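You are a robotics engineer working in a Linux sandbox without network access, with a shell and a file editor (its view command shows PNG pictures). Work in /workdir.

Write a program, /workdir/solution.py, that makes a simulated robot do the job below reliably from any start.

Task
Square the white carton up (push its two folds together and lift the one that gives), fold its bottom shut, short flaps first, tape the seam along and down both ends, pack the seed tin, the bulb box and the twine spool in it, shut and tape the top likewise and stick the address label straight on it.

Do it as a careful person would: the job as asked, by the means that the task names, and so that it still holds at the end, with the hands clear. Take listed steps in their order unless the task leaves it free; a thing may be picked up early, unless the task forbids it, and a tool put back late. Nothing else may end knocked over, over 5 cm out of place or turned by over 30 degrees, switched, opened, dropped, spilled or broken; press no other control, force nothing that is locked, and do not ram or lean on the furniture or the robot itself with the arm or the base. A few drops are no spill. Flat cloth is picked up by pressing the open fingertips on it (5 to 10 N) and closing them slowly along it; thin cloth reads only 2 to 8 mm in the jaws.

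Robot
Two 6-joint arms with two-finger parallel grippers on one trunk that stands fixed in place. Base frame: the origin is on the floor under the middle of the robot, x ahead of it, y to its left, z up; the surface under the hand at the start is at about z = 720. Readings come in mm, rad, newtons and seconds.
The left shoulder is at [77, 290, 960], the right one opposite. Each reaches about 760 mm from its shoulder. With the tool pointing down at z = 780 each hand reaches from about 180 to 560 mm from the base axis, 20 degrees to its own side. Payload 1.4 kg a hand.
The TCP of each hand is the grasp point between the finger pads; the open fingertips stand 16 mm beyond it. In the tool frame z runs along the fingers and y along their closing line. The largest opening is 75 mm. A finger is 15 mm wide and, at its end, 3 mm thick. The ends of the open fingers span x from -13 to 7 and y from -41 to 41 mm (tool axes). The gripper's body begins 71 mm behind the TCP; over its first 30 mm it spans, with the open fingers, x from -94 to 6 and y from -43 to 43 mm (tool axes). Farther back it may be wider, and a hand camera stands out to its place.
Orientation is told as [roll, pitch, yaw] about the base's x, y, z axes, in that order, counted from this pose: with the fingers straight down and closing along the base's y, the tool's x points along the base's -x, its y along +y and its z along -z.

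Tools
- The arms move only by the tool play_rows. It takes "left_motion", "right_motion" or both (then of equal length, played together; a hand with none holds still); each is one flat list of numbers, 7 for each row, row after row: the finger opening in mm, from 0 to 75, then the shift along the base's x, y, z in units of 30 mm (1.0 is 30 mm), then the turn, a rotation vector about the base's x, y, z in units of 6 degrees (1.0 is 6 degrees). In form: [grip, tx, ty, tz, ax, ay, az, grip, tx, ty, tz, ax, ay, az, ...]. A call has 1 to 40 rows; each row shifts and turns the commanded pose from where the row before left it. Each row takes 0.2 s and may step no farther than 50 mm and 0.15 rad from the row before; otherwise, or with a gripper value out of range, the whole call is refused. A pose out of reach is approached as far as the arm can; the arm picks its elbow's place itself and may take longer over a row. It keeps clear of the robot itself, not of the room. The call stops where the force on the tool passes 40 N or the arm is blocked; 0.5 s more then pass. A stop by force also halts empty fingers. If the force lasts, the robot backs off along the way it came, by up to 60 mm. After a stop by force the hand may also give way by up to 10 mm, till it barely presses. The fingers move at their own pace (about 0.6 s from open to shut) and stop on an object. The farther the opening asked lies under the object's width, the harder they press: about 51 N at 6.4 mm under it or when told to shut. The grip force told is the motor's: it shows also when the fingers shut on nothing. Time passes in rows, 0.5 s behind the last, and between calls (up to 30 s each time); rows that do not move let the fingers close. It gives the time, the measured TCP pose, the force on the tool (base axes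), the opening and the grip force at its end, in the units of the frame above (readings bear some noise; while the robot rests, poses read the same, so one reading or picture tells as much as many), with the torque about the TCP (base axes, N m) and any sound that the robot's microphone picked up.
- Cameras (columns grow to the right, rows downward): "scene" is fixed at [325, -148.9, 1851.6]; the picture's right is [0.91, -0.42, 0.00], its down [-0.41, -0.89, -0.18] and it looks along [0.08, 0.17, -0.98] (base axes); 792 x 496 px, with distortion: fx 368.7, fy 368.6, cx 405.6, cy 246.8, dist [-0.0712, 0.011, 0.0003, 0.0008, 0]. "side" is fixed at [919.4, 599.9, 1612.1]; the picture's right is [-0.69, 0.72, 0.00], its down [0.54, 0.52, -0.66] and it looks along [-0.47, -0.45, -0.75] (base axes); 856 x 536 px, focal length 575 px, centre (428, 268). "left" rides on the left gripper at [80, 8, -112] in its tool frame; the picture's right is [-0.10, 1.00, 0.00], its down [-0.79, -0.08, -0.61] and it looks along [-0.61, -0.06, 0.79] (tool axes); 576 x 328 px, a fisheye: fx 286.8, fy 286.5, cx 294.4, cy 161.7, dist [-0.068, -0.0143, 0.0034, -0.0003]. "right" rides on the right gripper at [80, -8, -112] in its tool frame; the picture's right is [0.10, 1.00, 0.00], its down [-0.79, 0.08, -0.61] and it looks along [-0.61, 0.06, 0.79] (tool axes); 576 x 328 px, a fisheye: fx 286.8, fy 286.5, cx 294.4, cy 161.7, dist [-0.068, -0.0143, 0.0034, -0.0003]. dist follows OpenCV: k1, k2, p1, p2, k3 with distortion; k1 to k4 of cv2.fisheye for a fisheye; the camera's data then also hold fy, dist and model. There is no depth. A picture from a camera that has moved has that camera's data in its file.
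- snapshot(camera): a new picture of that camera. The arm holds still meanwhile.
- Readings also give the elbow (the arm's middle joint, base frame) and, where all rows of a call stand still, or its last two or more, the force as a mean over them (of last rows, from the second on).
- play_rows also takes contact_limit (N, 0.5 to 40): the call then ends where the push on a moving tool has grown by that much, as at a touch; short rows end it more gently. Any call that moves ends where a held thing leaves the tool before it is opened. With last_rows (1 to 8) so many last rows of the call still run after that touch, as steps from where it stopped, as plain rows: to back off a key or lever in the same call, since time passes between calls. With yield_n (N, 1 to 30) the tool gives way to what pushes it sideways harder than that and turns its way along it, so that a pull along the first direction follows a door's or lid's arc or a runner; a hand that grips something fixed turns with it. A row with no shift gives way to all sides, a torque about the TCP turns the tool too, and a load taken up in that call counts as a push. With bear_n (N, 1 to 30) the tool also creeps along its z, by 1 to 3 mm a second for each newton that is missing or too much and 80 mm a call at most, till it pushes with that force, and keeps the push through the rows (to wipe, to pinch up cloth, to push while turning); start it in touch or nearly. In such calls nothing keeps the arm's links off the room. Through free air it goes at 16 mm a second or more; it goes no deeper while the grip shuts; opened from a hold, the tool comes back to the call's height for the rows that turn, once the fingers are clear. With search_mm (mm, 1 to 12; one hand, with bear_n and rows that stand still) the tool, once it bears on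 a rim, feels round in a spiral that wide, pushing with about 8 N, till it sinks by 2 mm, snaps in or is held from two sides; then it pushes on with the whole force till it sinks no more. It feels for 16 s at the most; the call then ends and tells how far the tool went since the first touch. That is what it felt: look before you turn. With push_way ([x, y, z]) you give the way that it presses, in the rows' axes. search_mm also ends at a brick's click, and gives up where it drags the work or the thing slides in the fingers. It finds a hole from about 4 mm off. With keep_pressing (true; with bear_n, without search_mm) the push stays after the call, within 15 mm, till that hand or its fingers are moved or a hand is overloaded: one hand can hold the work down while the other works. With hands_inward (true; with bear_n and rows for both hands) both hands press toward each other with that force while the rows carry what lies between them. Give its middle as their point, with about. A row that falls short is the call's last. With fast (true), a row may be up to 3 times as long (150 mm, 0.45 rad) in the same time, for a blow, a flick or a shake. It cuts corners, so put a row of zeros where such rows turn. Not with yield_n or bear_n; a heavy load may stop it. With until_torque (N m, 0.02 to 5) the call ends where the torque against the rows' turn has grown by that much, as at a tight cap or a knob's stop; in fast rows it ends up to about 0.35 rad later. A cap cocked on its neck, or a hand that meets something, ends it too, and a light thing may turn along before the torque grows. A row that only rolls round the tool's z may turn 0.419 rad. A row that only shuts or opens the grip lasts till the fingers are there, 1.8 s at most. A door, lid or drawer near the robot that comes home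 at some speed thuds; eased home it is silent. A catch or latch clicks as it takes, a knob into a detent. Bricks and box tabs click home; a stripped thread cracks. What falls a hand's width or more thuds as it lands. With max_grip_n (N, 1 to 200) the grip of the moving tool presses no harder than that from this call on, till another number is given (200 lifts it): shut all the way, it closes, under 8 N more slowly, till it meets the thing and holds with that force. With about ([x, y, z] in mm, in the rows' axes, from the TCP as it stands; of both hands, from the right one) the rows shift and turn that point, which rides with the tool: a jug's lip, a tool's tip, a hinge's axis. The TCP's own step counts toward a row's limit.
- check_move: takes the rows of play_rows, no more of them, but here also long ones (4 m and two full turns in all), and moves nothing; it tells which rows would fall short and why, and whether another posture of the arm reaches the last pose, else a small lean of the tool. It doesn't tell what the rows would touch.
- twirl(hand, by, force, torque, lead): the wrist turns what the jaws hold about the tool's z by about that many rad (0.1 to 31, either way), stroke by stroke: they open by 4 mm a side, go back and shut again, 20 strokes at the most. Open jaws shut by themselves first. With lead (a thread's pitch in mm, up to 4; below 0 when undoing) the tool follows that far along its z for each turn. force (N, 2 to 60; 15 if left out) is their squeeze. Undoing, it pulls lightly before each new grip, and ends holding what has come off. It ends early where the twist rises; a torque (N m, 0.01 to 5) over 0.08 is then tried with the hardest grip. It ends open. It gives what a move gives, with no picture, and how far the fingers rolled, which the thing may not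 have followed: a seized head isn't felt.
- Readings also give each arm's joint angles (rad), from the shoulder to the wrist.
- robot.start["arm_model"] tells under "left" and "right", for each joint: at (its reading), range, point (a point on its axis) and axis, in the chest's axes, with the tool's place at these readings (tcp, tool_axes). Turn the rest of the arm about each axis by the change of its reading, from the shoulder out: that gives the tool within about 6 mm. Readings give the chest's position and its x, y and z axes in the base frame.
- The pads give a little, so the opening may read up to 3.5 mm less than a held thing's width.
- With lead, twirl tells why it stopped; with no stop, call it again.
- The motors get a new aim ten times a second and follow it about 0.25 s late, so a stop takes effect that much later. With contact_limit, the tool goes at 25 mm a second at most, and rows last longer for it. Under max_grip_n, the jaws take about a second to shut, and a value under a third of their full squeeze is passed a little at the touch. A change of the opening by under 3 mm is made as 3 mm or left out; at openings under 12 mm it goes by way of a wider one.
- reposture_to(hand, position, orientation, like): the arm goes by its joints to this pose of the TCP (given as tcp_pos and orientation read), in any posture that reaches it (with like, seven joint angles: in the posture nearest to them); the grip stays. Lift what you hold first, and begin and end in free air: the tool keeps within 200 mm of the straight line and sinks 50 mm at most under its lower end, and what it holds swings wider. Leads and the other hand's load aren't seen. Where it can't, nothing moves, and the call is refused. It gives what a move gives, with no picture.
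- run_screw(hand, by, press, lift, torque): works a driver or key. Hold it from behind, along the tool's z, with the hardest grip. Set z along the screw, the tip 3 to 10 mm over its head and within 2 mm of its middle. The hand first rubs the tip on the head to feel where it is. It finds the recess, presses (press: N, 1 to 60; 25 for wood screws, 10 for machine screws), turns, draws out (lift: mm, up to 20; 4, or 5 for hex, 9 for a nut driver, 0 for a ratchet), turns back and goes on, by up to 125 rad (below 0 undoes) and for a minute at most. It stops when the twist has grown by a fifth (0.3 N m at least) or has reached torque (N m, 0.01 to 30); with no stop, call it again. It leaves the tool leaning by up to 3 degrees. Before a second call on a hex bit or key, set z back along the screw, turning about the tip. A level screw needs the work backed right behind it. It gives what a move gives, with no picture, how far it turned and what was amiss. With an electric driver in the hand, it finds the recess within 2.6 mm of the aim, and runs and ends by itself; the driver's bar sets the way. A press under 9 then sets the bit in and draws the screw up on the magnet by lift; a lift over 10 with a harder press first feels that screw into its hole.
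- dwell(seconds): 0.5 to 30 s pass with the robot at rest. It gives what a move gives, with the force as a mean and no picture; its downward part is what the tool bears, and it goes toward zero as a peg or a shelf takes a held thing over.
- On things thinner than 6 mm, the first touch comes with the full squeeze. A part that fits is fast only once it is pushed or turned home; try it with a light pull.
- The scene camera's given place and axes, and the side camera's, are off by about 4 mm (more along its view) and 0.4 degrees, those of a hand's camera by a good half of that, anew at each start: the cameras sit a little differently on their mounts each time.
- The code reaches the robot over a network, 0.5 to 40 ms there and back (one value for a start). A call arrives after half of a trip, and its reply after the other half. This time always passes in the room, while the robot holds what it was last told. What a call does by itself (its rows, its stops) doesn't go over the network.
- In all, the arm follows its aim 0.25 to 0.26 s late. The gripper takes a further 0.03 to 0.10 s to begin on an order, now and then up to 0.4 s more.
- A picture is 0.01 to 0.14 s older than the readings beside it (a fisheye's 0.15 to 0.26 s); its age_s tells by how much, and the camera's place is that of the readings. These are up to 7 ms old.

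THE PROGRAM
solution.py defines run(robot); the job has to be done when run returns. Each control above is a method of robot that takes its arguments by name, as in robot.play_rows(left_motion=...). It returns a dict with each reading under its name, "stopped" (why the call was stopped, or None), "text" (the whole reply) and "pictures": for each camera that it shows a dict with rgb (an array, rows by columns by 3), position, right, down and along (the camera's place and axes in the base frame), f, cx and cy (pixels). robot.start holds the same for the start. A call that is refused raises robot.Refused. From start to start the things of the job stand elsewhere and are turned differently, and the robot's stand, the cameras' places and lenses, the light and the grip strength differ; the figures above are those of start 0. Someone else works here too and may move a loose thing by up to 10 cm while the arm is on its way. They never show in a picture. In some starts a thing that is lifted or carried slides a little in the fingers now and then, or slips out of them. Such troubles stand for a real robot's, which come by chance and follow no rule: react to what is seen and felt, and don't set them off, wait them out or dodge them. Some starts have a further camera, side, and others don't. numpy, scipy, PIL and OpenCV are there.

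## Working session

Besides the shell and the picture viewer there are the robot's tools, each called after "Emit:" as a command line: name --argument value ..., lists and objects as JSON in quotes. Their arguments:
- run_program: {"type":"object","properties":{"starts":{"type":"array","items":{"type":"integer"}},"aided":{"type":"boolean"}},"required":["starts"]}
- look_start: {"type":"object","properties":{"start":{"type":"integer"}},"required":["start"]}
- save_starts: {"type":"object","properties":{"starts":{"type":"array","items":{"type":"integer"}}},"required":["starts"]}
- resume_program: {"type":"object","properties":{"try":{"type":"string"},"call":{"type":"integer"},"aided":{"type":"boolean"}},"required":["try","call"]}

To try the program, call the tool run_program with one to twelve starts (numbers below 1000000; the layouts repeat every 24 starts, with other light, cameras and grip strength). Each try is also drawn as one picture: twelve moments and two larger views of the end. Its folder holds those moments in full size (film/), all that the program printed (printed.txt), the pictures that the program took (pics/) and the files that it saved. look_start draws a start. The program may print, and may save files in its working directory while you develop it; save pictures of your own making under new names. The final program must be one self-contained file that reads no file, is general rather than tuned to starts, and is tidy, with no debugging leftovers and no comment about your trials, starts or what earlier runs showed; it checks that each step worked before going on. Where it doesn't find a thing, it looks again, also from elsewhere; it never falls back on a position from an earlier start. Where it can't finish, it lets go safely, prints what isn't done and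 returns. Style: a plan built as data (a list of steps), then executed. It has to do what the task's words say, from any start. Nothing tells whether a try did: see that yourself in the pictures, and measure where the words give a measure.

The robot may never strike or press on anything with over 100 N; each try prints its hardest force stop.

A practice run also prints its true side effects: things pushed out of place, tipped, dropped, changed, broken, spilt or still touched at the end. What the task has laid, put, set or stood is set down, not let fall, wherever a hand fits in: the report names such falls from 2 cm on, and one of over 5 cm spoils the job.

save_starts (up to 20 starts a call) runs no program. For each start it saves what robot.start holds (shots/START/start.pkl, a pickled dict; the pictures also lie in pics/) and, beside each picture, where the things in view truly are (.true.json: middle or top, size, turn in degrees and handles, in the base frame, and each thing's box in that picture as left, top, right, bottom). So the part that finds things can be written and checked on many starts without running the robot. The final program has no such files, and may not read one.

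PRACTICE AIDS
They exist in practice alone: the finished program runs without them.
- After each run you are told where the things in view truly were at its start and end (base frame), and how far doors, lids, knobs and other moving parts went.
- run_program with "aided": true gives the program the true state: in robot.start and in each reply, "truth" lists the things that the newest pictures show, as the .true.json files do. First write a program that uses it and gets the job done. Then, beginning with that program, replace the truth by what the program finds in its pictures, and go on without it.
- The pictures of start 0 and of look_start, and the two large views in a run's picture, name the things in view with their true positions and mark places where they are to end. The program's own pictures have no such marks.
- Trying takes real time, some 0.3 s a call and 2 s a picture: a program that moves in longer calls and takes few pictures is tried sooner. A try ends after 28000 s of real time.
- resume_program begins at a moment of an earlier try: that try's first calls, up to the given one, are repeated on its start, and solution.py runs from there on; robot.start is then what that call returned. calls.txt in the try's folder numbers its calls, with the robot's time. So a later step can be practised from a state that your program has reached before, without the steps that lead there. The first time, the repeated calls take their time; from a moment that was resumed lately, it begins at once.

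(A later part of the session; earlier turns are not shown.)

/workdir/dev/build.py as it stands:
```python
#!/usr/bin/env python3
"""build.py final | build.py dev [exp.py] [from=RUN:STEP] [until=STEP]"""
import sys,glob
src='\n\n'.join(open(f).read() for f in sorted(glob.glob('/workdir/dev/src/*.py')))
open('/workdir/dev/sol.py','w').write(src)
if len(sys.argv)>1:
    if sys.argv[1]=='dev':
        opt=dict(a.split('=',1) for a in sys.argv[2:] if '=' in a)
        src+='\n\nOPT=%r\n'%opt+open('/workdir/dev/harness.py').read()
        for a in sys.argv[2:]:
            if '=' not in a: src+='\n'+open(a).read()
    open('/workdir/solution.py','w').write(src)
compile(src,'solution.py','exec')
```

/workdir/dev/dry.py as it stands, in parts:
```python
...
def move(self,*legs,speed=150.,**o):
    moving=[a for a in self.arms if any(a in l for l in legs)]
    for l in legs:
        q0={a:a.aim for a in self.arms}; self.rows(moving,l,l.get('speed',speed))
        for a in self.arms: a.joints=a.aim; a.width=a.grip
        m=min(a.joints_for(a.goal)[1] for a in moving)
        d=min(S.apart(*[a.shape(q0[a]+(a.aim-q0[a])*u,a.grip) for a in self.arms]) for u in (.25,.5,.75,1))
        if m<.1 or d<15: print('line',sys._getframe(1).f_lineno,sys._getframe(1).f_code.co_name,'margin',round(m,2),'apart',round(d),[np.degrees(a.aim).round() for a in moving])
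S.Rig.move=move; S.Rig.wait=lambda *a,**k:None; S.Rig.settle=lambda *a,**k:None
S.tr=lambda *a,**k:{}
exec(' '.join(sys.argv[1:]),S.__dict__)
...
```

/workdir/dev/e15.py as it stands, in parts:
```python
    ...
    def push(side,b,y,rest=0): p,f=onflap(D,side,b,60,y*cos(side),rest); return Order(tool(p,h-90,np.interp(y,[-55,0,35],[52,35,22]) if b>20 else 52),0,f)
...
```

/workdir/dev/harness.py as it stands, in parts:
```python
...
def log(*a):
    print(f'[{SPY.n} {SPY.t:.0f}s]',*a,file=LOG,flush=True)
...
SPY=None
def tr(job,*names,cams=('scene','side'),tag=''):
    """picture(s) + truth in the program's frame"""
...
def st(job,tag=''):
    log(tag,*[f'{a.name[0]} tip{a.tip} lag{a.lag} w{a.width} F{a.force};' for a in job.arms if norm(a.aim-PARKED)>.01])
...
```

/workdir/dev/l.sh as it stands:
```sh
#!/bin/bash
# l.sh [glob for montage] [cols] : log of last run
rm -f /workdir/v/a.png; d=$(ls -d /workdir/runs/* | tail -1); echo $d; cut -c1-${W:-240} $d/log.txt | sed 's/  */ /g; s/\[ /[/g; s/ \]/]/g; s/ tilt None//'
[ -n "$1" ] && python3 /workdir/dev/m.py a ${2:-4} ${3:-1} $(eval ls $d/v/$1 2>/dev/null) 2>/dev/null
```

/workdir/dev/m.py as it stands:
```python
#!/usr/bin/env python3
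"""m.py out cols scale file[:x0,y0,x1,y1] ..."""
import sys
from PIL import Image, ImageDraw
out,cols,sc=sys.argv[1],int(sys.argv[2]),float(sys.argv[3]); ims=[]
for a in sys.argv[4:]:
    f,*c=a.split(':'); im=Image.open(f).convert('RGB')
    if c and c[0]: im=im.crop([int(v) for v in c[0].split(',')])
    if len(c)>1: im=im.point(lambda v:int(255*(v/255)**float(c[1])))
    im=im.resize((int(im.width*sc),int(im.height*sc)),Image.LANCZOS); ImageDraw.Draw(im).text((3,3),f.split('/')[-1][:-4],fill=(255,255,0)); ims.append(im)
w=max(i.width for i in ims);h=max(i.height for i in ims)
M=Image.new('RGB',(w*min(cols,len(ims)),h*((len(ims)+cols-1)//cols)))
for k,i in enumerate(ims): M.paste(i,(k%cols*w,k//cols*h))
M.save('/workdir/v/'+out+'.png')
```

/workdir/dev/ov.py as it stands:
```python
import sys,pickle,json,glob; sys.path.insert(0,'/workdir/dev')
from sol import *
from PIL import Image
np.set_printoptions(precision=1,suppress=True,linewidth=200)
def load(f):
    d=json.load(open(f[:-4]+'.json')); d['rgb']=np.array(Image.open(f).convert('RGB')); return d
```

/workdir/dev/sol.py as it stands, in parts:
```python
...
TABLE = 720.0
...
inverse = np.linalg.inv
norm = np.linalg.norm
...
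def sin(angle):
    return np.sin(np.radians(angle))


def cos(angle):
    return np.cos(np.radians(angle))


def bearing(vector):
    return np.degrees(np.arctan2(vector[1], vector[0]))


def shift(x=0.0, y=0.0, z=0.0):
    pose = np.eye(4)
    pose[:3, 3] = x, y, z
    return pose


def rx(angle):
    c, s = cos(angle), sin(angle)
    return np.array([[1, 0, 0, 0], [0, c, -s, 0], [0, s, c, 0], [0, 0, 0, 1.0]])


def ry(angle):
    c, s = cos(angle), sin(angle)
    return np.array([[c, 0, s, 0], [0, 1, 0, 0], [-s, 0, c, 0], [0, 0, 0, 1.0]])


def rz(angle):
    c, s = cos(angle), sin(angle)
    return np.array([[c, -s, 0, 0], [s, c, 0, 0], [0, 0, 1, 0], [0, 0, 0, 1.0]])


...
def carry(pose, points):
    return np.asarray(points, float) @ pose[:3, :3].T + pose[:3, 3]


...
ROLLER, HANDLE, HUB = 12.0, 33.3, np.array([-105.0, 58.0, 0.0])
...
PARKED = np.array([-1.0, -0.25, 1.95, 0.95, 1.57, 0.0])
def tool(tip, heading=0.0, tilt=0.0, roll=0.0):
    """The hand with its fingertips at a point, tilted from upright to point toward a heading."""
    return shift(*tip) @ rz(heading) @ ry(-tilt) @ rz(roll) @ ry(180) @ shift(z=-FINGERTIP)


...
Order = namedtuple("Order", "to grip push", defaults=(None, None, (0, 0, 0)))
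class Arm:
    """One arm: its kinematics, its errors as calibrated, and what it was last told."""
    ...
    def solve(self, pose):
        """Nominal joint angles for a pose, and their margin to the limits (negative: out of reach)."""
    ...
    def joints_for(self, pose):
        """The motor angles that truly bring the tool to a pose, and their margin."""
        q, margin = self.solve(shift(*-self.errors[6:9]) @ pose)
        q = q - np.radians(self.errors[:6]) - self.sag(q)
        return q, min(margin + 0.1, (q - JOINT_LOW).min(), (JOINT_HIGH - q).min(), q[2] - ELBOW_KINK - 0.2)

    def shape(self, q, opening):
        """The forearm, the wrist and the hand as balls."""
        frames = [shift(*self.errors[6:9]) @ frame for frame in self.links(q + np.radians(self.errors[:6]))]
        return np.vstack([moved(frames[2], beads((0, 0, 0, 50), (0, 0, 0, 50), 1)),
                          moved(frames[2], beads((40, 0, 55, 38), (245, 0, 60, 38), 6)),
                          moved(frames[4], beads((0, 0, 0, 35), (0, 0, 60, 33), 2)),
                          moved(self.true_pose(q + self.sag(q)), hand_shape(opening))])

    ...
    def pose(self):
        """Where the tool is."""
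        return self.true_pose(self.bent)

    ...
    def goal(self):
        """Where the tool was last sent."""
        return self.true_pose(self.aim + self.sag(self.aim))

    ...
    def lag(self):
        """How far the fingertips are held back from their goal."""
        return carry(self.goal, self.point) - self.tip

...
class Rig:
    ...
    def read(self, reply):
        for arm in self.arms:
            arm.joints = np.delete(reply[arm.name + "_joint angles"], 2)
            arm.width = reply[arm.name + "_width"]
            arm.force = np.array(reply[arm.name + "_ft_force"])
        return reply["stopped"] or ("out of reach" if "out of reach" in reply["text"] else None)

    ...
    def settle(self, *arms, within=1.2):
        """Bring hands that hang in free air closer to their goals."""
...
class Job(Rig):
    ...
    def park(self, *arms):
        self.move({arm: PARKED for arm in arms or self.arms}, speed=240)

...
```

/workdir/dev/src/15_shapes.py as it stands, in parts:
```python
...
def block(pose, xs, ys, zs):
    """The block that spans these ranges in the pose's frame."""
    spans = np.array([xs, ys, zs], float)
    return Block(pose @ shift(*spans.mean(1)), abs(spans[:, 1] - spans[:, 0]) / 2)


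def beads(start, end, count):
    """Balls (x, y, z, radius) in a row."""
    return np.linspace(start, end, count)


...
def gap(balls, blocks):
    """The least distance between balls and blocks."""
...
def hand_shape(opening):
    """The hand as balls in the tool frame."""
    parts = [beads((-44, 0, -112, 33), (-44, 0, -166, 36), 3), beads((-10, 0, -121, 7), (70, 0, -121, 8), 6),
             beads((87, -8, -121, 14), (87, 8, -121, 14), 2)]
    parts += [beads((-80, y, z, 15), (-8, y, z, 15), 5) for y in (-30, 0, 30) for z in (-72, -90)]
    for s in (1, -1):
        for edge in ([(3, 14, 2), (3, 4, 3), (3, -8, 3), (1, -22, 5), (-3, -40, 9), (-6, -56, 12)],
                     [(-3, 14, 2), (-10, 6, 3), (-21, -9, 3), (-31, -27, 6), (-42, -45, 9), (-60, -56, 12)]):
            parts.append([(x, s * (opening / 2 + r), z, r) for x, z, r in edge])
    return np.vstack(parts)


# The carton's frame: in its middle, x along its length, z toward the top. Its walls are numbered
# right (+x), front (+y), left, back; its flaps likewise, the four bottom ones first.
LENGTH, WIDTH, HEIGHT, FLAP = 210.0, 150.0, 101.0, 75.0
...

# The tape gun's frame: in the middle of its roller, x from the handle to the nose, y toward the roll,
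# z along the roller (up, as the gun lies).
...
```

```bash
cd /workdir
python3 - <<'E'
import re
p='/workdir/dev/src/15_shapes.py'; s=open(p).read()
a=s.index("# The carton's frame"); b=s.index("# The tape gun's frame")
s=s[:a]+'''LENGTH, WIDTH, HEIGHT, FLAP = 213.0, 153.0, 101.0, 75.5
FAR, LEFT, NEAR, RIGHT = range(4)


class Carton(namedtuple("Carton", "pose corner flaps", defaults=(90.0, (0.0,) * 8))):
    """The opened carton: its middle (x along the seam, z toward the end in work), a corner's angle, its flaps' angles.

    The sides are numbered round z from +x; flaps 0 to 3 are at the end in work, 4 to 7 at the other.
    """

    def wall(self, side):
        """The middle of a wall, x outward."""
        frame = self.pose @ rz(180 * (side // 2))
        if side % 2:
            return frame @ rz(self.corner) @ shift(WIDTH / 2) @ rz(90 - self.corner)
        return frame @ shift(LENGTH / 2) @ rz(self.corner - 90)

    def flap(self, index, angle=None):
        """The middle of a flap's crease, x out of its outer face, z toward its edge."""
        angle = self.flaps[index] if angle is None else angle
        return self.wall(index % 4) @ rx(180 * (index // 4)) @ shift(z=HEIGHT / 2 - 3.5 * (1 - index % 2)) @ ry(-angle)

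    @property
    def seam(self):
        return self.pose @ shift(z=HEIGHT / 2)

    def panels(self):
        """The eight flaps and the four walls as blocks."""
        spans = [np.array([-0.5, 0.5]) * size for size in (WIDTH, LENGTH) * 4]
        return ([block(self.flap(i), (-1.5, 1.5), spans[i] + [4, -4], (0, FLAP)) for i in range(8)]
                + [block(self.wall(i), (-1.5, 1.5), spans[i], (-HEIGHT / 2, HEIGHT / 2)) for i in range(4)])


'''+s[b:]
s=s.replace('''    for s in (1, -1):
        for edge in''','''    for s in (1, -1):
        parts.append(beads((-58, s * (58 - opening / 3), -76, 7), (-30, s * (58 - opening / 3), -76, 7), 3))
        for edge in''')
open(p,'w').write(s)
E
cat > dev/e16.py <<'E'
FOCUS=[490,30,860]; FOCUS_R=220
def look(j,tag='look'):
    T=tr(j,'angles','inside',tag=tag,cams=('scene',)); t=T['white carton inside']
    w=([t['now'] for n,t in T.items() if n.endswith(('left wall','right wall'))]+[87.5])[0]
    return Carton(SPY.W@shift(*t['top'][:2],TABLE+126)@rz(t['yaw'])@shift(77*cos(w))@rz(180),180-w)
def pinch(C,i,b,along,heading,lean,r=40,out=0): return C.flap(i,b)@tool((0,along,r),heading,lean)@shift(z=-out)
def onflap(C,i,b,r,along=0,rest=0,peak=12):
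    F=C.flap(i,b); return carry(F,[3,along,r]),-F[:3,0]*(230,320)[i%2]/r*np.clip((b-rest)/(peak-rest),0,1)
def reporter(j,D):
    def rep(tag,cams=('scene',)): log(tag,*[x for a in j.arms if norm(a.aim-PARKED)>.01 for x in (carry(inverse(D),a.tip),a.lag@D[:3,:3],a.width)]); return tr(j,'angles','inside',tag=tag,cams=cams)
    return rep
def chk(j,C,flaps,skip): pass
def crease(j):
    L,R=j.arms; C=look(j); rep=reporter(j,C.seam)
    for i,s in ((FAR,-1),(NEAR,1)):
        G=lambda b,out=0:pinch(C,i,b,20*s,90*s,30,out=out)
        j.move({L:Order(L.joints_for(G(0,55))[0],50)},{L:G(0),'speed':60}); j.move({L:Order(None,0),'rows':6},max_grip_n=40); rep('grip')
        j.move(*[{L:Order(G(b),push=-2*Z)} for b in (10,20,35,52)],speed=70); rep('roll'); chk(j,C,(52,0,52*(i>0),0),[i])
        j.move({L:G(38)},{L:G(22)},{L:Order(None,24),'rows':3},{L:G(22,60)},speed=90); rep('free')
    j.park()
def fold(j):
    L,R=j.arms; C=look(j); D=C.seam; h=bearing(D[:,0]); rep=reporter(j,D)
    def near(b): p,f=onflap(C,NEAR,b,45,15,22,50); return Order(tool(p,h+5,58),0,f)
    def far(b,r=58,extra=0): p,f=onflap(C,FAR,b,r,5,22,50); return Order(tool(p,h-90,30)@shift(y=-39),75,f-extra*Z)
    L.point=np.array([0,39,16.])
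    j.move({a:Order(a.joints_for(shift(z=50)@o.to)[0],o.grip) for a,o in ((L,far(0)),(R,near(0)))},{L:far(5),R:near(0)})
    j.move(*[{L:far(b),R:near(c)} for b,c in ((22,22),(35,40),(50,60),(58,80),(62,98))],speed=50); rep('half'); chk(j,C,(62,0,98,0),[0,2])
    j.move({L:far(75,62)},{L:far(85,67)},{L:far(96,67)},speed=40); rep('both'); L.point=16*Z; chk(j,C,(96,0,98,0),[0,2])
    G=lambda b,out=0:pinch(C,RIGHT,b,-70,90,70,out=out)
    j.move({L:far(96,67,3.5),R:near(70).to},{R:shift(*D[:3,:3]@[-90,0,30])@near(70).to},{R:Order(G(0,60),30)},{R:G(0),'speed':50}); j.move({R:Order(None,0),'rows':6},max_grip_n=40); rep('grip'); chk(j,C,(96,0,96,0),[0,3])
    for bs in ((15,30),(45,60)): j.move(*[{R:Order(G(b),push=-1*Z)} for b in bs],speed=60); rep('roll',('scene','side')); chk(j,C,(96,0,96,bs[1]),[0,2])
    def left(b,r=60): p,f=onflap(C,LEFT,b,r,20); return Order(tool(p,h-90,55),0,f)
    j.move({L:L.goal@shift(z=-60)},{L:shift(z=50)@L.goal@shift(z=-60)},{L:Order(shift(z=50)@left(-20).to,0)},{L:left(-15)}); rep('out')
    for bs in ((0,12,30),(45,60,75,90)): j.move(*[{L:left(b),R:Order(G(60),push=-left(b).push*[.6,.6,0])} for b in bs],speed=40); rep('left')
    j.move(*[{L:left(b).to} for b in (70,50,25)],{L:shift(z=60)@left(25).to},{R:G(45)},{R:G(30)},{R:Order(None,20),'rows':3},{R:G(30,70)},speed=80); j.park(); look(j)
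STEPS=[('x',None)]*7+[('crease',crease),('fold',fold)]
E
python3 - <<'E'
p='/workdir/dev/dry.py'; s=open(p).read()
s=s.replace("S.tr=lambda","""def chk(j,C,flaps,skip):
    P=C._replace(flaps=tuple(flaps)+(0,)*4).panels()
    print('line',sys._getframe(1).f_lineno,flaps,[(a.name[0],i,round(g)) for a in j.arms for i,p in enumerate(P) for g in [S.gap(a.shape(a.aim,a.grip),[p])] if g<12])
S.chk=chk
S.tr=lambda""")
open(p,'w').write(s)
E
python3 dev/build.py dev dev/e16.py from=055_start9:7; python3 dev/dry.py 'look=lambda *a,**k: Carton(shift(496,25,TABLE+126)@rz(41))'
```

```text
line 771 crease margin -0.12 apart 441 [array([ 18.,  57.,  18.,  79.,  75., -26.])]
EXC
['[124 200s] EXC [\'File "/workdir/solution.py", line 397, in follow\', \'path = np.array([self.aim] + self.leg(self.aim, self.aim if order.to is None else order.to, count))\', \'File "/workdir/solution.py", line 385, in leg\', \'raise Failed(f"the {self.name} hand cannot reach {target[:3, 3].round()}")\', \'solution.Failed: the left hand cannot reach [584.  86. 947.]\']\n']
```

```bash
cd /workdir; cat > dev/s5.py <<'E'
from ov import *
import itertools
L,R=Arm('left',1),Arm('right',-1)
BODY=[block(np.eye(4),(-100,153),(-400,400),(800,955))]
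def pinch(C,i,b,along,heading,lean,r=40,out=0): return C.flap(i,b)@tool((0,along,r),heading,lean)@shift(z=-out)
for cx,cy,psi in ((470,0,90),(470,20,65),(496,25,41),(480,30,40)):
  C=Carton(shift(cx,cy,TABLE+126)@rz(psi))
  for a in (L,R):
    for i,s in ((FAR,-1),(NEAR,1)):
        res=[]
        for along,lean in itertools.product(range(-40,61,10),range(0,61,5)):
            m=9;g=99
            for b,out,w in ((0,50,40),(0,0,40),(25,0,0),(45,0,0),(20,50,24)):
                q,k=a.solve(pinch(C,i,b,along*s,90*s,lean,out=out)); m=min(m,k)
                if k<0: g=-50;break
                P=C.panels(); g=min(g,gap(a.shape(q,w),[P[1],P[3],P[2-i]]+BODY))
            res.append((round(float(min(m*100,g))),round(float(m),2),round(float(g)),along,lean))
        print(cx,cy,psi,a.name,i,max(res))
E
cd dev; python3 s5.py
```

```text
470 0 90 left 0 (8, 0.16, 8, 10, 35)
470 0 90 left 2 (1, 0.14, 1, 20, 45)
470 0 90 right 0 (1, 0.14, 1, 20, 45)
470 0 90 right 2 (8, 0.16, 8, 10, 35)
470 20 65 left 0 (20, 0.31, 20, -10, 20)
470 20 65 left 2 (17, 0.2, 17, 0, 25)
470 20 65 right 0 (-96, -0.96, -50, 60, 60)
470 20 65 right 2 (-50, -0.0, -50, -20, 45)
496 25 41 left 0 (9, 0.31, 9, 10, 35)
496 25 41 left 2 (16, 0.33, 16, 0, 25)
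496 25 41 right 0 (-293, -2.93, -50, 60, 55)
496 25 41 right 2 (-50, -0.03, -50, 60, 40)
480 30 40 left 0 (11, 0.27, 11, 0, 30)
480 30 40 left 2 (20, 0.22, 20, -10, 20)
480 30 40 right 0 (-286, -2.86, -50, 60, 45)
480 30 40 right 2 (-50, -0.05, -50, 60, 35)
```

```bash
cd /workdir; python3 - <<'E'
p='/workdir/dev/e16.py'; s=open(p).read()
s=s.replace("for i,s in ((FAR,-1),(NEAR,1)):","for i,s,al,lean in ((FAR,-1,10,35),(NEAR,1,0,25)):").replace("20*s,90*s,30,","al*s,90*s,lean,").replace("(10,20,35,52)","(10,20,35,47)").replace("(52,0,52*(i>0),0)","(47,0,47*(i>0),0)").replace("G(0,55)","G(0,50)").replace("G(22,60)","G(22,50)")
open(p,'w').write(s)
E
python3 dev/build.py dev dev/e16.py from=055_start9:7; python3 dev/dry.py 'look=lambda *a,**k: Carton(shift(496,25,TABLE+126)@rz(41))'
```

```text
line 772 (47, 0, 0, 0) [('l', 0, -2), ('l', 1, 11)]
line 772 (47, 0, 47, 0) [('l', 0, 5), ('l', 2, -2)]
line 780 fold margin -0.12 apart 133 [array([ 22.,  54.,  18.,  81.,  76., -23.]), array([ 28.,  -6., 123.,   3.,  73.,  -8.])]
line 781 (62, 0, 98, 0) [('l', 0, 0), ('r', 2, -3), ('r', 3, 2), ('r', 10, 11)]
line 782 (96, 0, 98, 0) [('l', 0, 0), ('l', 2, 2), ('r', 2, -3), ('r', 3, 2), ('r', 10, 11)]
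line 784 (96, 0, 96, 0) [('l', 0, 0), ('l', 2, 0), ('r', 3, -2)]
line 785 (96, 0, 96, 30) [('l', 0, 0), ('l', 2, 0), ('r', 3, -2)]
line 785 (96, 0, 96, 60) [('l', 0, 0), ('l', 2, 0), ('l', 3, 7), ('r', 1, 10), ('r', 3, -2)]
[]
```

```bash
cd /workdir; sed -i 's/a.joints_for(shift(z=50)@o.to)\[0\],o.grip) for a,o in ((L,far(0)),(R,near(0)))/a.joints_for(shift(z=z)@o.to)[0],o.grip) for a,o,z in ((L,far(5),30),(R,near(0),50))/; s/onflap(C,NEAR,b,45,15,22,50)/onflap(C,NEAR,b,45,-5,22,50)/' dev/e16.py; python3 dev/build.py dev dev/e16.py from=055_start9:7; python3 dev/dry.py 'look=lambda *a,**k: Carton(shift(496,25,TABLE+126)@rz(41))'
```

```text
line 772 (47, 0, 0, 0) [('l', 0, -2), ('l', 1, 11)]
line 772 (47, 0, 47, 0) [('l', 0, 5), ('l', 2, -2)]
line 780 fold margin 0.01 apart 124 [array([ 23.,  53.,  26.,  75.,  77., -23.]), array([ 31.,  -7., 123.,   3.,  76.,  -6.])]
line 781 (62, 0, 98, 0) [('l', 0, 0), ('r', 2, -3), ('r', 10, 11)]
line 782 (96, 0, 98, 0) [('l', 0, 0), ('l', 2, 2), ('r', 2, -3), ('r', 10, 11)]
line 784 (96, 0, 96, 0) [('l', 0, 0), ('l', 2, 0), ('r', 3, -2)]
line 785 (96, 0, 96, 30) [('l', 0, 0), ('l', 2, 0), ('r', 3, -2)]
line 785 (96, 0, 96, 60) [('l', 0, 0), ('l', 2, 0), ('l', 3, 7), ('r', 1, 10), ('r', 3, -2)]
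[]
```

Emit:
resume_program --try "055_start9" --call 124 --aided true

```text
start 9: the program ran to its end; ended at 280 s after 40 calls; force stops 0; side effects: none; picture: runs/061_start9/film.png
truly, at the start (base frame, mm): white carton middle [463.0, 48.0, 722.0], turned -80.0 degrees; seed tin middle [467.0, -377.0, 734.0], turned -94.0 degrees; white carton inside top [419.0, 40.0, 798.0], turned -80.0 degrees; bulb box middle [556.0, -482.0, 740.0], turned -179.0 degrees; twine spool middle [499.0, 547.0, 740.0], turned 79.0 degrees; address label middle [635.0, -251.0, 795.0], turned -99.0 degrees; red tape gun middle [598.0, 292.0, 749.0], turned 7.0 degrees
truly, at the end (base frame, mm): white carton middle [459.0, 63.0, 846.0], turned -132.0 degrees; seed tin middle [467.0, -377.0, 734.0], turned -94.0 degrees; white carton inside top [516.0, 12.0, 891.0], turned -132.0 degrees; bulb box middle [556.0, -482.0, 740.0], turned -179.0 degrees; twine spool middle [499.0, 547.0, 740.0], turned 79.0 degrees; address label middle [635.0, -251.0, 795.0], turned -99.0 degrees
truly, parts that move: white carton left bottom flap turns from 90 (shut) to 0 (open) degrees: -0.2 at the start, -0.2 to 113.3 on the way, 84.8 at the end; white carton left wall turns from 90 (shut) to 0 (open) degrees: 87.3 at the start, 83.5 to 92.6 on the way, 91.3 at the end; white carton front bottom flap turns from 90 (shut) to 0 (open) degrees: 0.2 at the start, -1.9 to 2.7 on the way, 1.4 at the end; white carton back bottom flap turns from 90 (shut) to 0 (open) degrees: 0.4 at the start, -2.7 to 60.3 on the way, 32.2 at the end; white carton back wall turns from 90 (shut) to 0 (open) degrees: 92.7 at the start, 87.4 to 96.5 on the way, 90.1 at the end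; white carton left top flap turns from 90 (shut) to 0 (open) degrees: -0 at the start, -0 to -0 on the way, -0 at the end; white carton right bottom flap turns from 90 (shut) to 0 (open) degrees: 1.3 at the start, -0.6 to 109.2 on the way, 84.9 at the end; white carton front top flap turns from 90 (shut) to 0 (open) degrees: 1.2 at the start, -11.9 to 2.7 on the way, 1.8 at the end
```

```bash
cd /workdir; dev/l.sh '*.png' 6 0.6
```

```text
/workdir/runs/061_start9
[124 200s] == step 7 crease
[125 200s] #0 look | inside [498.9 27.2 891.] yaw -139.0 
[127 210s] grip [111.5 -10.9 40.] [-4.5 0.9 -3.4] 2.6
[128 210s] #1 grip bt=1.5 bw=93 ft=1.2 lb=0.7 lw=87 rb=1.3 rw=87 | inside [507.8 21.2 891.] yaw -133.0 
[129 213s] roll [74.6 -12.5 26.5] [3.1 1.2 -2.7] 2.6
[130 213s] #2 roll bt=1.7 bw=93.5 lb=46.1 lw=86.5 rb=1.3 rw=86.5
[131 217s] free [78.4 14.7 78.6] [-3. 2.6 -6.9] 23.6
[132 217s] #3 free bt=1.1 bw=94.1 lb=20.6 lw=85.9 rb=1.3 rw=85.9 | inside [508.8 21.2 891.] yaw -132.0 
[134 224s] grip [-105.3 1.1 37.3] [-1.2 -1.2 -0.8] 2.6
[135 224s] #4 grip bt=1.1 bw=94.7 lb=20.6 lw=85.3 rb=-0.6 rw=85.3 | inside [507.8 21.2 892.] yaw -132.0 
[136 227s] roll [-74. 1.3 22.7] [-3.2 -0.1 1.2] 2.6
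[137 227s] #5 roll bb=-2.7 bt=1.1 bw=96.1 lb=20.6 lw=83.9 rb=44.5 rw=83.9
[138 231s] free [-75.8 23.1 74.3] [0.3 -0.7 1.3] 23.6
[139 231s] #6 free bb=-1.5 bt=1.1 bw=96.5 lb=20.6 lw=83.5 rb=19.7 rw=83.5
[140 236s] == step 8 fold
[141 236s] #7 look | inside [509.8 23.2 891.] yaw -130.0 
[143 244s] half [65.3 4.3 25.3] [-8.7 -1.6 1.2] 75.0 [-63.2 5.7 -11.1] [1.3 1.3 4.2] 0.0
[144 244s] #8 half bb=-1.5 bt=1.3 bw=91.7 fb=-1.5 lb=59.6 lw=88.3 rb=104.5 rw=88.3
[145 247s] both [52. 3.9 -6.2] [-12.6 -1.8 -1.3] 74.9 [-65.3 6.9 -15.2] [3.5 0.1 8.3] 0.0
[146 247s] #9 both bb=-1.5 bt=1.3 bw=90.7 fb=-1.5 lb=94 lw=89.3 rb=109.2 rw=89.3
[148 254s] grip [13.8 5. -15.3] [-13.4 -3. 7.8] 74.5 [-65.8 -78.5 42.2] [-0.9 2.1 -2.3] 2.6
[149 254s] #10 grip bt=0.8 bw=91 fb=-1.5 ft=1 lb=102.4 lw=89 rb=78.9 rw=89
[150 256s] roll [12.6 5.8 -18.6] [-12.2 -3.8 11.1] 74.8 [-65.3 -55. 38.] [-1.4 -1.5 -3.4] 2.8
[152 256s] #11 roll bb=27.3 bw=88.3 fb=-1.5 ft=2.7 lb=108 lw=91.7 rb=80.5 rw=91.7
[153 259s] roll [11.3 8.6 -23.2] [-10.8 -6.5 15.7] 74.6 [-64.3 -40.5 22.9] [-2.4 -1.3 -3.] 2.8
[155 259s] #12 roll bb=57.5 bt=1.2 bw=87.8 fb=-1.4 lb=113.2 lw=92.2 rb=86.1 rw=92.2
[156 263s] out [-22.2 96.5 54.] [-1.1 -1.6 3.2] 0.0 [-65.9 -40.7 20.9] [-0.8 -1.1 -1.] 2.8
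[157 263s] #13 out bb=59.2 bt=1.2 bw=88.7 fb=-1.4 ft=0.6 lb=88.5 rb=86.8 rw=91.3 | inside [501.8 15.2 891.] yaw -130.0 
[158 265s] left [-18.8 62.3 31.4] [-4.5 -13.3 22.1] 0.0 [-72.3 -51.9 20.8] [5.6 10.1 -0.9] 2.6
[159 265s] #14 left bb=59.6 bt=1.2 bw=88.7 fb=2.7 ft=-1.5 lb=88.5 rb=86.9 rw=91.3 | inside [513.8 -1.8 892.] yaw -135.0 
[160 268s] left [-19.4 39.1 -8.7] [-4. -22.7 11.6] 0.0 [-83.5 -71.7 20.1] [16.8 29.9 -0.2] 2.6
[161 268s] #15 left bb=60.3 bt=1.5 bw=89.4 fb=1.4 ft=-11.9 lb=88.1 rb=87.3 rw=90.6 | inside [528.8 -24.8 890.] yaw -139.0 
[164 280s] #16 look | inside [509.8 13.2 891.] yaw -132.0 
[164 280s] == end 9
```

View /workdir/v/a.png

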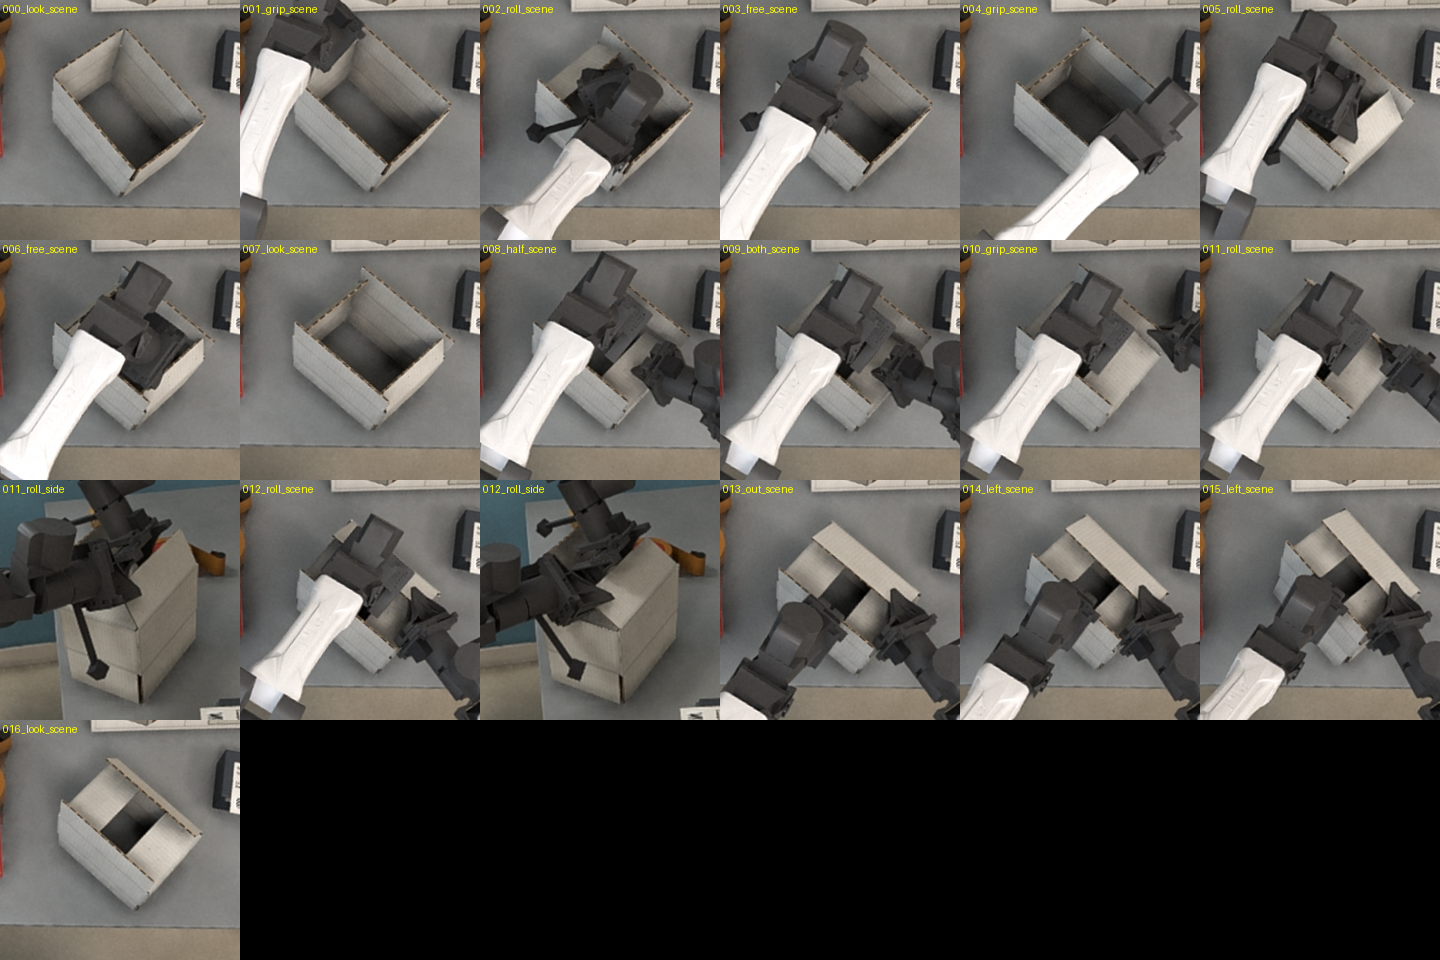

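```bash
cd /workdir
cat > dev/s6.py <<'E'
from ov import *
import itertools
L,R=Arm('left',1),Arm('right',-1)
BODY=[block(np.eye(4),(-100,153),(-400,400),(800,955))]
def pinch(C,i,b,along,heading,lean,r=40,out=0): return C.flap(i,b)@tool((0,along,r),heading,lean)@shift(z=-out)
for cx,cy,psi,z in ((500,20,48,126),(490,25,38,126),(490,25,38,53),(490,25,60,53)):
  C=Carton(shift(cx,cy,TABLE+z)@rz(psi),90,(88,0,88,40,0,0,0,0))
  for a,i,s in ((R,RIGHT,1),(R,LEFT,-1),(L,LEFT,1),(L,LEFT,-1)):
     for top in (65,80):
        res=[]
        for along,lean,r in itertools.product((-80,-70,-55),range(40,91,10),(45,55)):
            m=9;g=99
            for b,out,w in ((0,50,30),(0,0,30),(35,0,0),(top,0,0),(35,50,20)):
                q,k=a.solve(pinch(C,i,b,along*s,90*s,lean,r,out=out)); m=min(m,k)
                if k<0: g=-50;break
                P=C.panels(); g=min(g,gap(a.shape(q,w),[P[0],P[2],P[4-i]]+BODY+[block(np.eye(4),(300,900),(-900,900),(0,TABLE))]))
            res.append((round(float(min(m*30,g))),round(float(m),2),round(float(g)),along,lean,r))
        print(cx,cy,psi,z,a.name,i,s,top,max(res))
E
cd dev; python3 s6.py
```

```text
500 20 48 126 right 3 1 65 (10, 0.32, 10, -70, 70, 55)
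500 20 48 126 right 3 1 80 (-1, 0.12, -1, -80, 60, 55)
500 20 48 126 right 1 -1 65 (13, 0.5, 13, -80, 70, 55)
500 20 48 126 right 1 -1 80 (-1, 0.42, -1, -80, 60, 55)
500 20 48 126 left 1 1 65 (-50, -1.03, -50, -55, 40, 45)
500 20 48 126 left 1 1 80 (-50, -1.03, -50, -55, 40, 45)
500 20 48 126 left 1 -1 65 (-50, -0.32, -50, -55, 40, 45)
500 20 48 126 left 1 -1 80 (-50, -0.32, -50, -55, 40, 45)
490 25 38 126 right 3 1 65 (10, 0.37, 10, -70, 70, 55)
490 25 38 126 right 3 1 80 (-1, 0.21, -1, -80, 60, 55)
490 25 38 126 right 1 -1 65 (11, 0.36, 13, -80, 70, 55)
490 25 38 126 right 1 -1 80 (-1, 0.23, -1, -80, 60, 55)
490 25 38 126 left 1 1 65 (-50, -1.44, -50, -55, 40, 45)
490 25 38 126 left 1 1 80 (-50, -1.44, -50, -55, 40, 45)
490 25 38 126 left 1 -1 65 (-50, -0.0, -50, -55, 50, 55)
490 25 38 126 left 1 -1 80 (-50, -0.0, -50, -55, 50, 55)
490 25 38 53 right 3 1 65 (2, 0.06, 10, -70, 70, 55)
490 25 38 53 right 3 1 80 (-7, 0.0, -7, -70, 60, 55)
490 25 38 53 right 1 -1 65 (2, 0.33, 2, -80, 60, 55)
490 25 38 53 right 1 -1 80 (-9, 0.08, -9, -55, 60, 55)
490 25 38 53 left 1 1 65 (-50, -0.97, -50, -55, 40, 45)
490 25 38 53 left 1 1 80 (-50, -0.97, -50, -55, 40, 45)
490 25 38 53 left 1 -1 65 (-50, -0.08, -50, -55, 70, 55)
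490 25 38 53 left 1 -1 80 (-50, -0.08, -50, -55, 70, 55)
490 25 60 53 right 3 1 65 (1, 0.12, 1, -80, 60, 45)
490 25 60 53 right 3 1 80 (-14, 0.09, -14, -70, 40, 45)
490 25 60 53 right 1 -1 65 (11, 0.37, 14, -80, 70, 55)
490 25 60 53 right 1 -1 80 (0, 0.18, 0, -80, 70, 55)
490 25 60 53 left 1 1 65 (-50, -0.14, -50, -55, 40, 45)
490 25 60 53 left 1 1 80 (-50, -0.14, -50, -55, 40, 45)
490 25 60 53 left 1 -1 65 (-50, -0.38, -50, -55, 40, 45)
490 25 60 53 left 1 -1 80 (-50, -0.38, -50, -55, 40, 45)
```

```bash
cd /workdir; sed -n '1,13p' dev/e16.py | grep -v '^def crease' > dev/common.py; cat >> dev/common.py <<'E'
def grasp(phi,u,flip,deep=0): return shift(u-141,HANDLE,-deep)@rz(180*flip)@ry(-phi)@ry(180)
def gunat(D,s,z,th,y=0): return D@shift(s,y,z)@ry(-th)@rz(180)@rx(90)
E
cat > dev/e17.py <<'E'
def leftflap(j):
    L,R=j.arms; C=look(j); rep=reporter(j,C.seam)
    G=lambda b,out=0:pinch(C,LEFT,b,72,-90,70,48,out)
    j.move({R:Order(R.joints_for(G(0,90))[0],30)},{R:G(0,50)},{R:G(0),'speed':50}); j.move({R:Order(None,0),'rows':6},max_grip_n=40); rep('grip')
    j.move(*[{R:Order(G(b),push=-2*Z)} for b in (15,30,50,70)],speed=60); rep('roll')
    j.move({R:G(50)},{R:G(36)},{R:Order(None,20),'rows':3},{R:G(36,90)},speed=80); j.park(); look(j)
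def take(j,G,g):
    L=j.left; P=G@g; log('margin',L.joints_for(P)[1])
    j.move({L:Order(L.joints_for(shift(z=90)@P)[0],50)},{L:shift(z=40)@P}); j.settle(L); j.move({L:P},speed=60); j.settle(L); st(j,'at')
    j.move({L:Order(None,0),'rows':6},max_grip_n=200); st(j,'shut')
def put(j,G,g):
    L=j.left; P=G@g; log('margin',L.joints_for(P)[1])
    j.move({L:shift(z=70)@P},{L:shift(z=15)@P}); L.load=(0,np.zeros(3)); j.move({L:P,'speed':25},{L:Order(None,50),'rows':4},{L:shift(z=90)@P})
def regrasp(j):
    L,R=j.arms; G=SPY.W@shift(598,292,749)@rz(7)@shift(141,-50); g=grasp(15,-65,0); g2=grasp(-5,-45,1)
    take(j,G,g); L.load=(4,carry(inverse(g),[-125,42,0])); j.move({L:shift(z=70)@G@g},speed=50); st(j,'lift')
    G2=shift(505,400,749)@rz(-62)@shift(191,-HANDLE); put(j,G2,g); tr(j,'red tape gun',tag='put'); log('want',carry(G2,[-141,50,0]))
    take(j,G2,g2); L.load=(4,carry(inverse(g2),[-125,42,0])); j.move({L:shift(z=60)@G2@g2},{L:shift(-80,20,150)@G2@g2},speed=80); st(j,'lift')
STEPS=[('x',None)]*9+[('leftflap',leftflap),('regrasp',regrasp)]
E
python3 dev/build.py dev dev/common.py dev/e17.py from=061_start9:9; python3 dev/dry.py 'look=lambda *a,**k: Carton(shift(509,13,TABLE+126)@rz(48))'
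```

```text
[]
```

Emit:
resume_program --try "061_start9" --call 164 --aided true

```text
start 9: the program ran to its end; ended at 366 s after 53 calls; force stops 0; side effects: gc gun is still touched; picture: runs/062_start9/film.png
truly, at the start (base frame, mm): white carton middle [463.0, 48.0, 722.0], turned -80.0 degrees; seed tin middle [467.0, -377.0, 734.0], turned -94.0 degrees; white carton inside top [419.0, 40.0, 798.0], turned -80.0 degrees; bulb box middle [556.0, -482.0, 740.0], turned -179.0 degrees; twine spool middle [499.0, 547.0, 740.0], turned 79.0 degrees; address label middle [635.0, -251.0, 795.0], turned -99.0 degrees; red tape gun middle [598.0, 292.0, 749.0], turned 7.0 degrees
truly, at the end (base frame, mm): white carton middle [459.0, 63.0, 846.0], turned -132.0 degrees; seed tin middle [467.0, -377.0, 734.0], turned -94.0 degrees; white carton inside top [516.0, 12.0, 891.0], turned -132.0 degrees; bulb box middle [556.0, -482.0, 740.0], turned -179.0 degrees; twine spool middle [499.0, 547.0, 740.0], turned 79.0 degrees; address label middle [635.0, -251.0, 795.0], turned -99.0 degrees; red tape gun middle [470.0, 385.0, 900.0], turned -62.0 degrees; white carton front bottom flap middle [474.0, 49.0, 929.0], turned to 32.2 degrees (shut 90.0, open 0.0); white carton left bottom flap middle [562.0, 63.0, 896.0], turned to 85.7 degrees (shut 90.0, open 0.0); white carton front top flap middle [460.0, 63.0, 758.0], turned to 1.1 degrees (shut 90.0, open 0.0)
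truly, parts that move: white carton left bottom flap turns from 90 (shut) to 0 (open) degrees: -0.2 at the start, -0.2 to 113.3 on the way, 85.7 at the end; white carton left wall turns from 90 (shut) to 0 (open) degrees: 87.3 at the start, 83.5 to 92.6 on the way, 89.4 at the end; white carton front bottom flap turns from 90 (shut) to 0 (open) degrees: 0.2 at the start, -1.9 to 67.9 on the way, 32.2 at the end; white carton back bottom flap turns from 90 (shut) to 0 (open) degrees: 0.4 at the start, -2.7 to 60.3 on the way, 30.3 at the end; white carton back wall turns from 90 (shut) to 0 (open) degrees: 92.7 at the start, 87.4 to 96.5 on the way, 90.6 at the end; white carton left top flap turns from 90 (shut) to 0 (open) degrees: -0 at the start, -0 to -0 on the way, -0 at the end; white carton right bottom flap turns from 90 (shut) to 0 (open) degrees: 1.3 at the start, -0.6 to 109.2 on the way, 85.4 at the end; white carton front top flap turns from 90 (shut) to 0 (open) degrees: 1.2 at the start, -11.9 to 2.7 on the way, 1.1 at the end
```

```bash
cd /workdir; dev/l.sh '*.png' 6 0.6
```

```text
/workdir/runs/062_start9
[164 280s] == step 9 leftflap
[165 280s] #0 look | inside [509.8 13.2 891.] yaw -132.0 
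[167 289s] grip [-76. 73.5 46.6] [0.6 2.9 1.3] 2.6
[168 289s] #1 grip bb=31.8 bt=0.7 bw=90.1 ft=1.4 lb=84.7 lw=89.9 rb=84.9 rw=89.9 | inside [510.8 13.2 891.] yaw -132.0 
[169 293s] roll [-73.9 30.7 16.] [-1.5 0.7 0.4] 2.6
[170 293s] #2 roll bb=30.3 bt=1.4 bw=91.4 fb=67.9 ft=1.1 lb=88.8 lw=88.6 rb=87.7 rw=88.6 | inside [511.8 15.2 892.] yaw -131.0 
[173 302s] #3 look | inside [509.8 13.2 891.] yaw -132.0 
[173 302s] == step 10 regrasp
[173 302s] margin 0.8556447813636416
[191 324s] at l tip[533.6 269.8 732.6] lag[0.2 -0.6 0.9] w49.8 F[0.8 -0.4 -2.7];
[192 326s] shut l tip[532.7 269.9 732.7] lag[1.1 -0.7 0.8] w21.8 F[-2.2 -1.1 0.7];
[193 328s] lift l tip[533.4 270. 800.] lag[0.4 -0.8 3.6] w21.8 F[1.5 -1. -7.3];
[193 328s] margin 0.7262803952166179
[197 336s] #4 put | red tape gun [540.2 363.2 749.] yaw -61.0 tilt 0 [720.0, 778.0] h[479.3 436.2 749.]
[197 336s] want [543.2 363.7 749.]
[197 336s] margin 0.3103934986290686
[215 361s] at l tip[508.2 393.3 733.8] lag[-0.2 1.1 -0.8] w49.8 F[5.5 2. -1.8];
[216 363s] shut l tip[508.1 393.6 734.1] lag[-0.1 0.7 -1.1] w21.8 F[5.8 1.6 0.8];
[217 366s] lift l tip[429.9 414. 886.] lag[-1.8 0.4 -2.9] w21.8 F[6.7 0.4 -4.2];
[217 366s] == end 11
```

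View /workdir/v/a.png

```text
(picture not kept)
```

```bash
cd /workdir
cat > dev/e18.py <<'E'
FOCUS=[520,30,900]; FOCUS_R=190
def tape(j):
    L,R=j.arms; C=look(j); D=C.seam; ex=D[:3,0]; rep=reporter(j,D)
    g=grasp(-5,-45,1); L.point=carry(inverse(g),[0,0,0])
    def roof(b,f,dz=0): return Order(D@tool((-80,0,60*cos(b)+2+dz),0,55),min(75,2*(78-60*sin(b))-2),-f*Z)
    j.move({R:Order(R.joints_for(roof(30,0,50).to)[0],75)},{R:roof(30,0,15)}); rep('over')
    j.move(*[{R:roof(b,f)} for b,f in ((40,1),(50,3),(60,6),(70,9),(80,11),(90,13))],speed=30); rep('shut',('scene','side'))
    def go(s,z,th,fz=0,fs=0,speed=40,tag=None):
        j.move({L:Order(gunat(D,s,z-6,th)@g,push=fs*ex-fz*Z),'rows':2},speed=speed)
        G=inverse(D)@L.pose@inverse(g); log((s,z,th,fz,fs),'at',G[:3,3],'th',round(bearing([-G[0,0],-G[2,0]]),1),'F',L.force@D[:3,:3],'R',carry(inverse(D),R.tip))
        if tag:
            T=tr(j,'angles','inside',tag=tag); log([n for n in T if 'carton' not in n])
            if 'red tape gun' in T: log('   true-model',(carry(SPY.W,T['red tape gun']['centre'])-carry(L.pose@inverse(g),[-141,50,0]))@D[:3,:3])
    j.move({L:L.joints_for(gunat(D,100,110,40,100)@g)[0]}); go(-20,60,45,speed=100); go(-20,30,45,tag='above')
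    go(-20,10,45,5,speed=15); go(10,10,45,5); go(50,10,45,5,tag='50'); go(100,10,30,5); go(117,5,25,3,-2,tag='edge'); go(117,-20,25,0,-4); go(117,-45,25,0,-4,tag='down'); go(117,-45,55,0,-4,tag='cut'); go(150,-45,55,tag='off'); go(150,80,55,tag='up')
    j.move({R:roof(90,0,70)}); rep('free',('scene','side'))
STEPS=[('x',None)]*11+[('tape',tape)]
E
python3 dev/build.py dev dev/common.py dev/e18.py from=062_start9:11; python3 dev/dry.py 'look=lambda *a,**k: Carton(shift(509,13,TABLE+126)@rz(48))'
```

```text
[]
```

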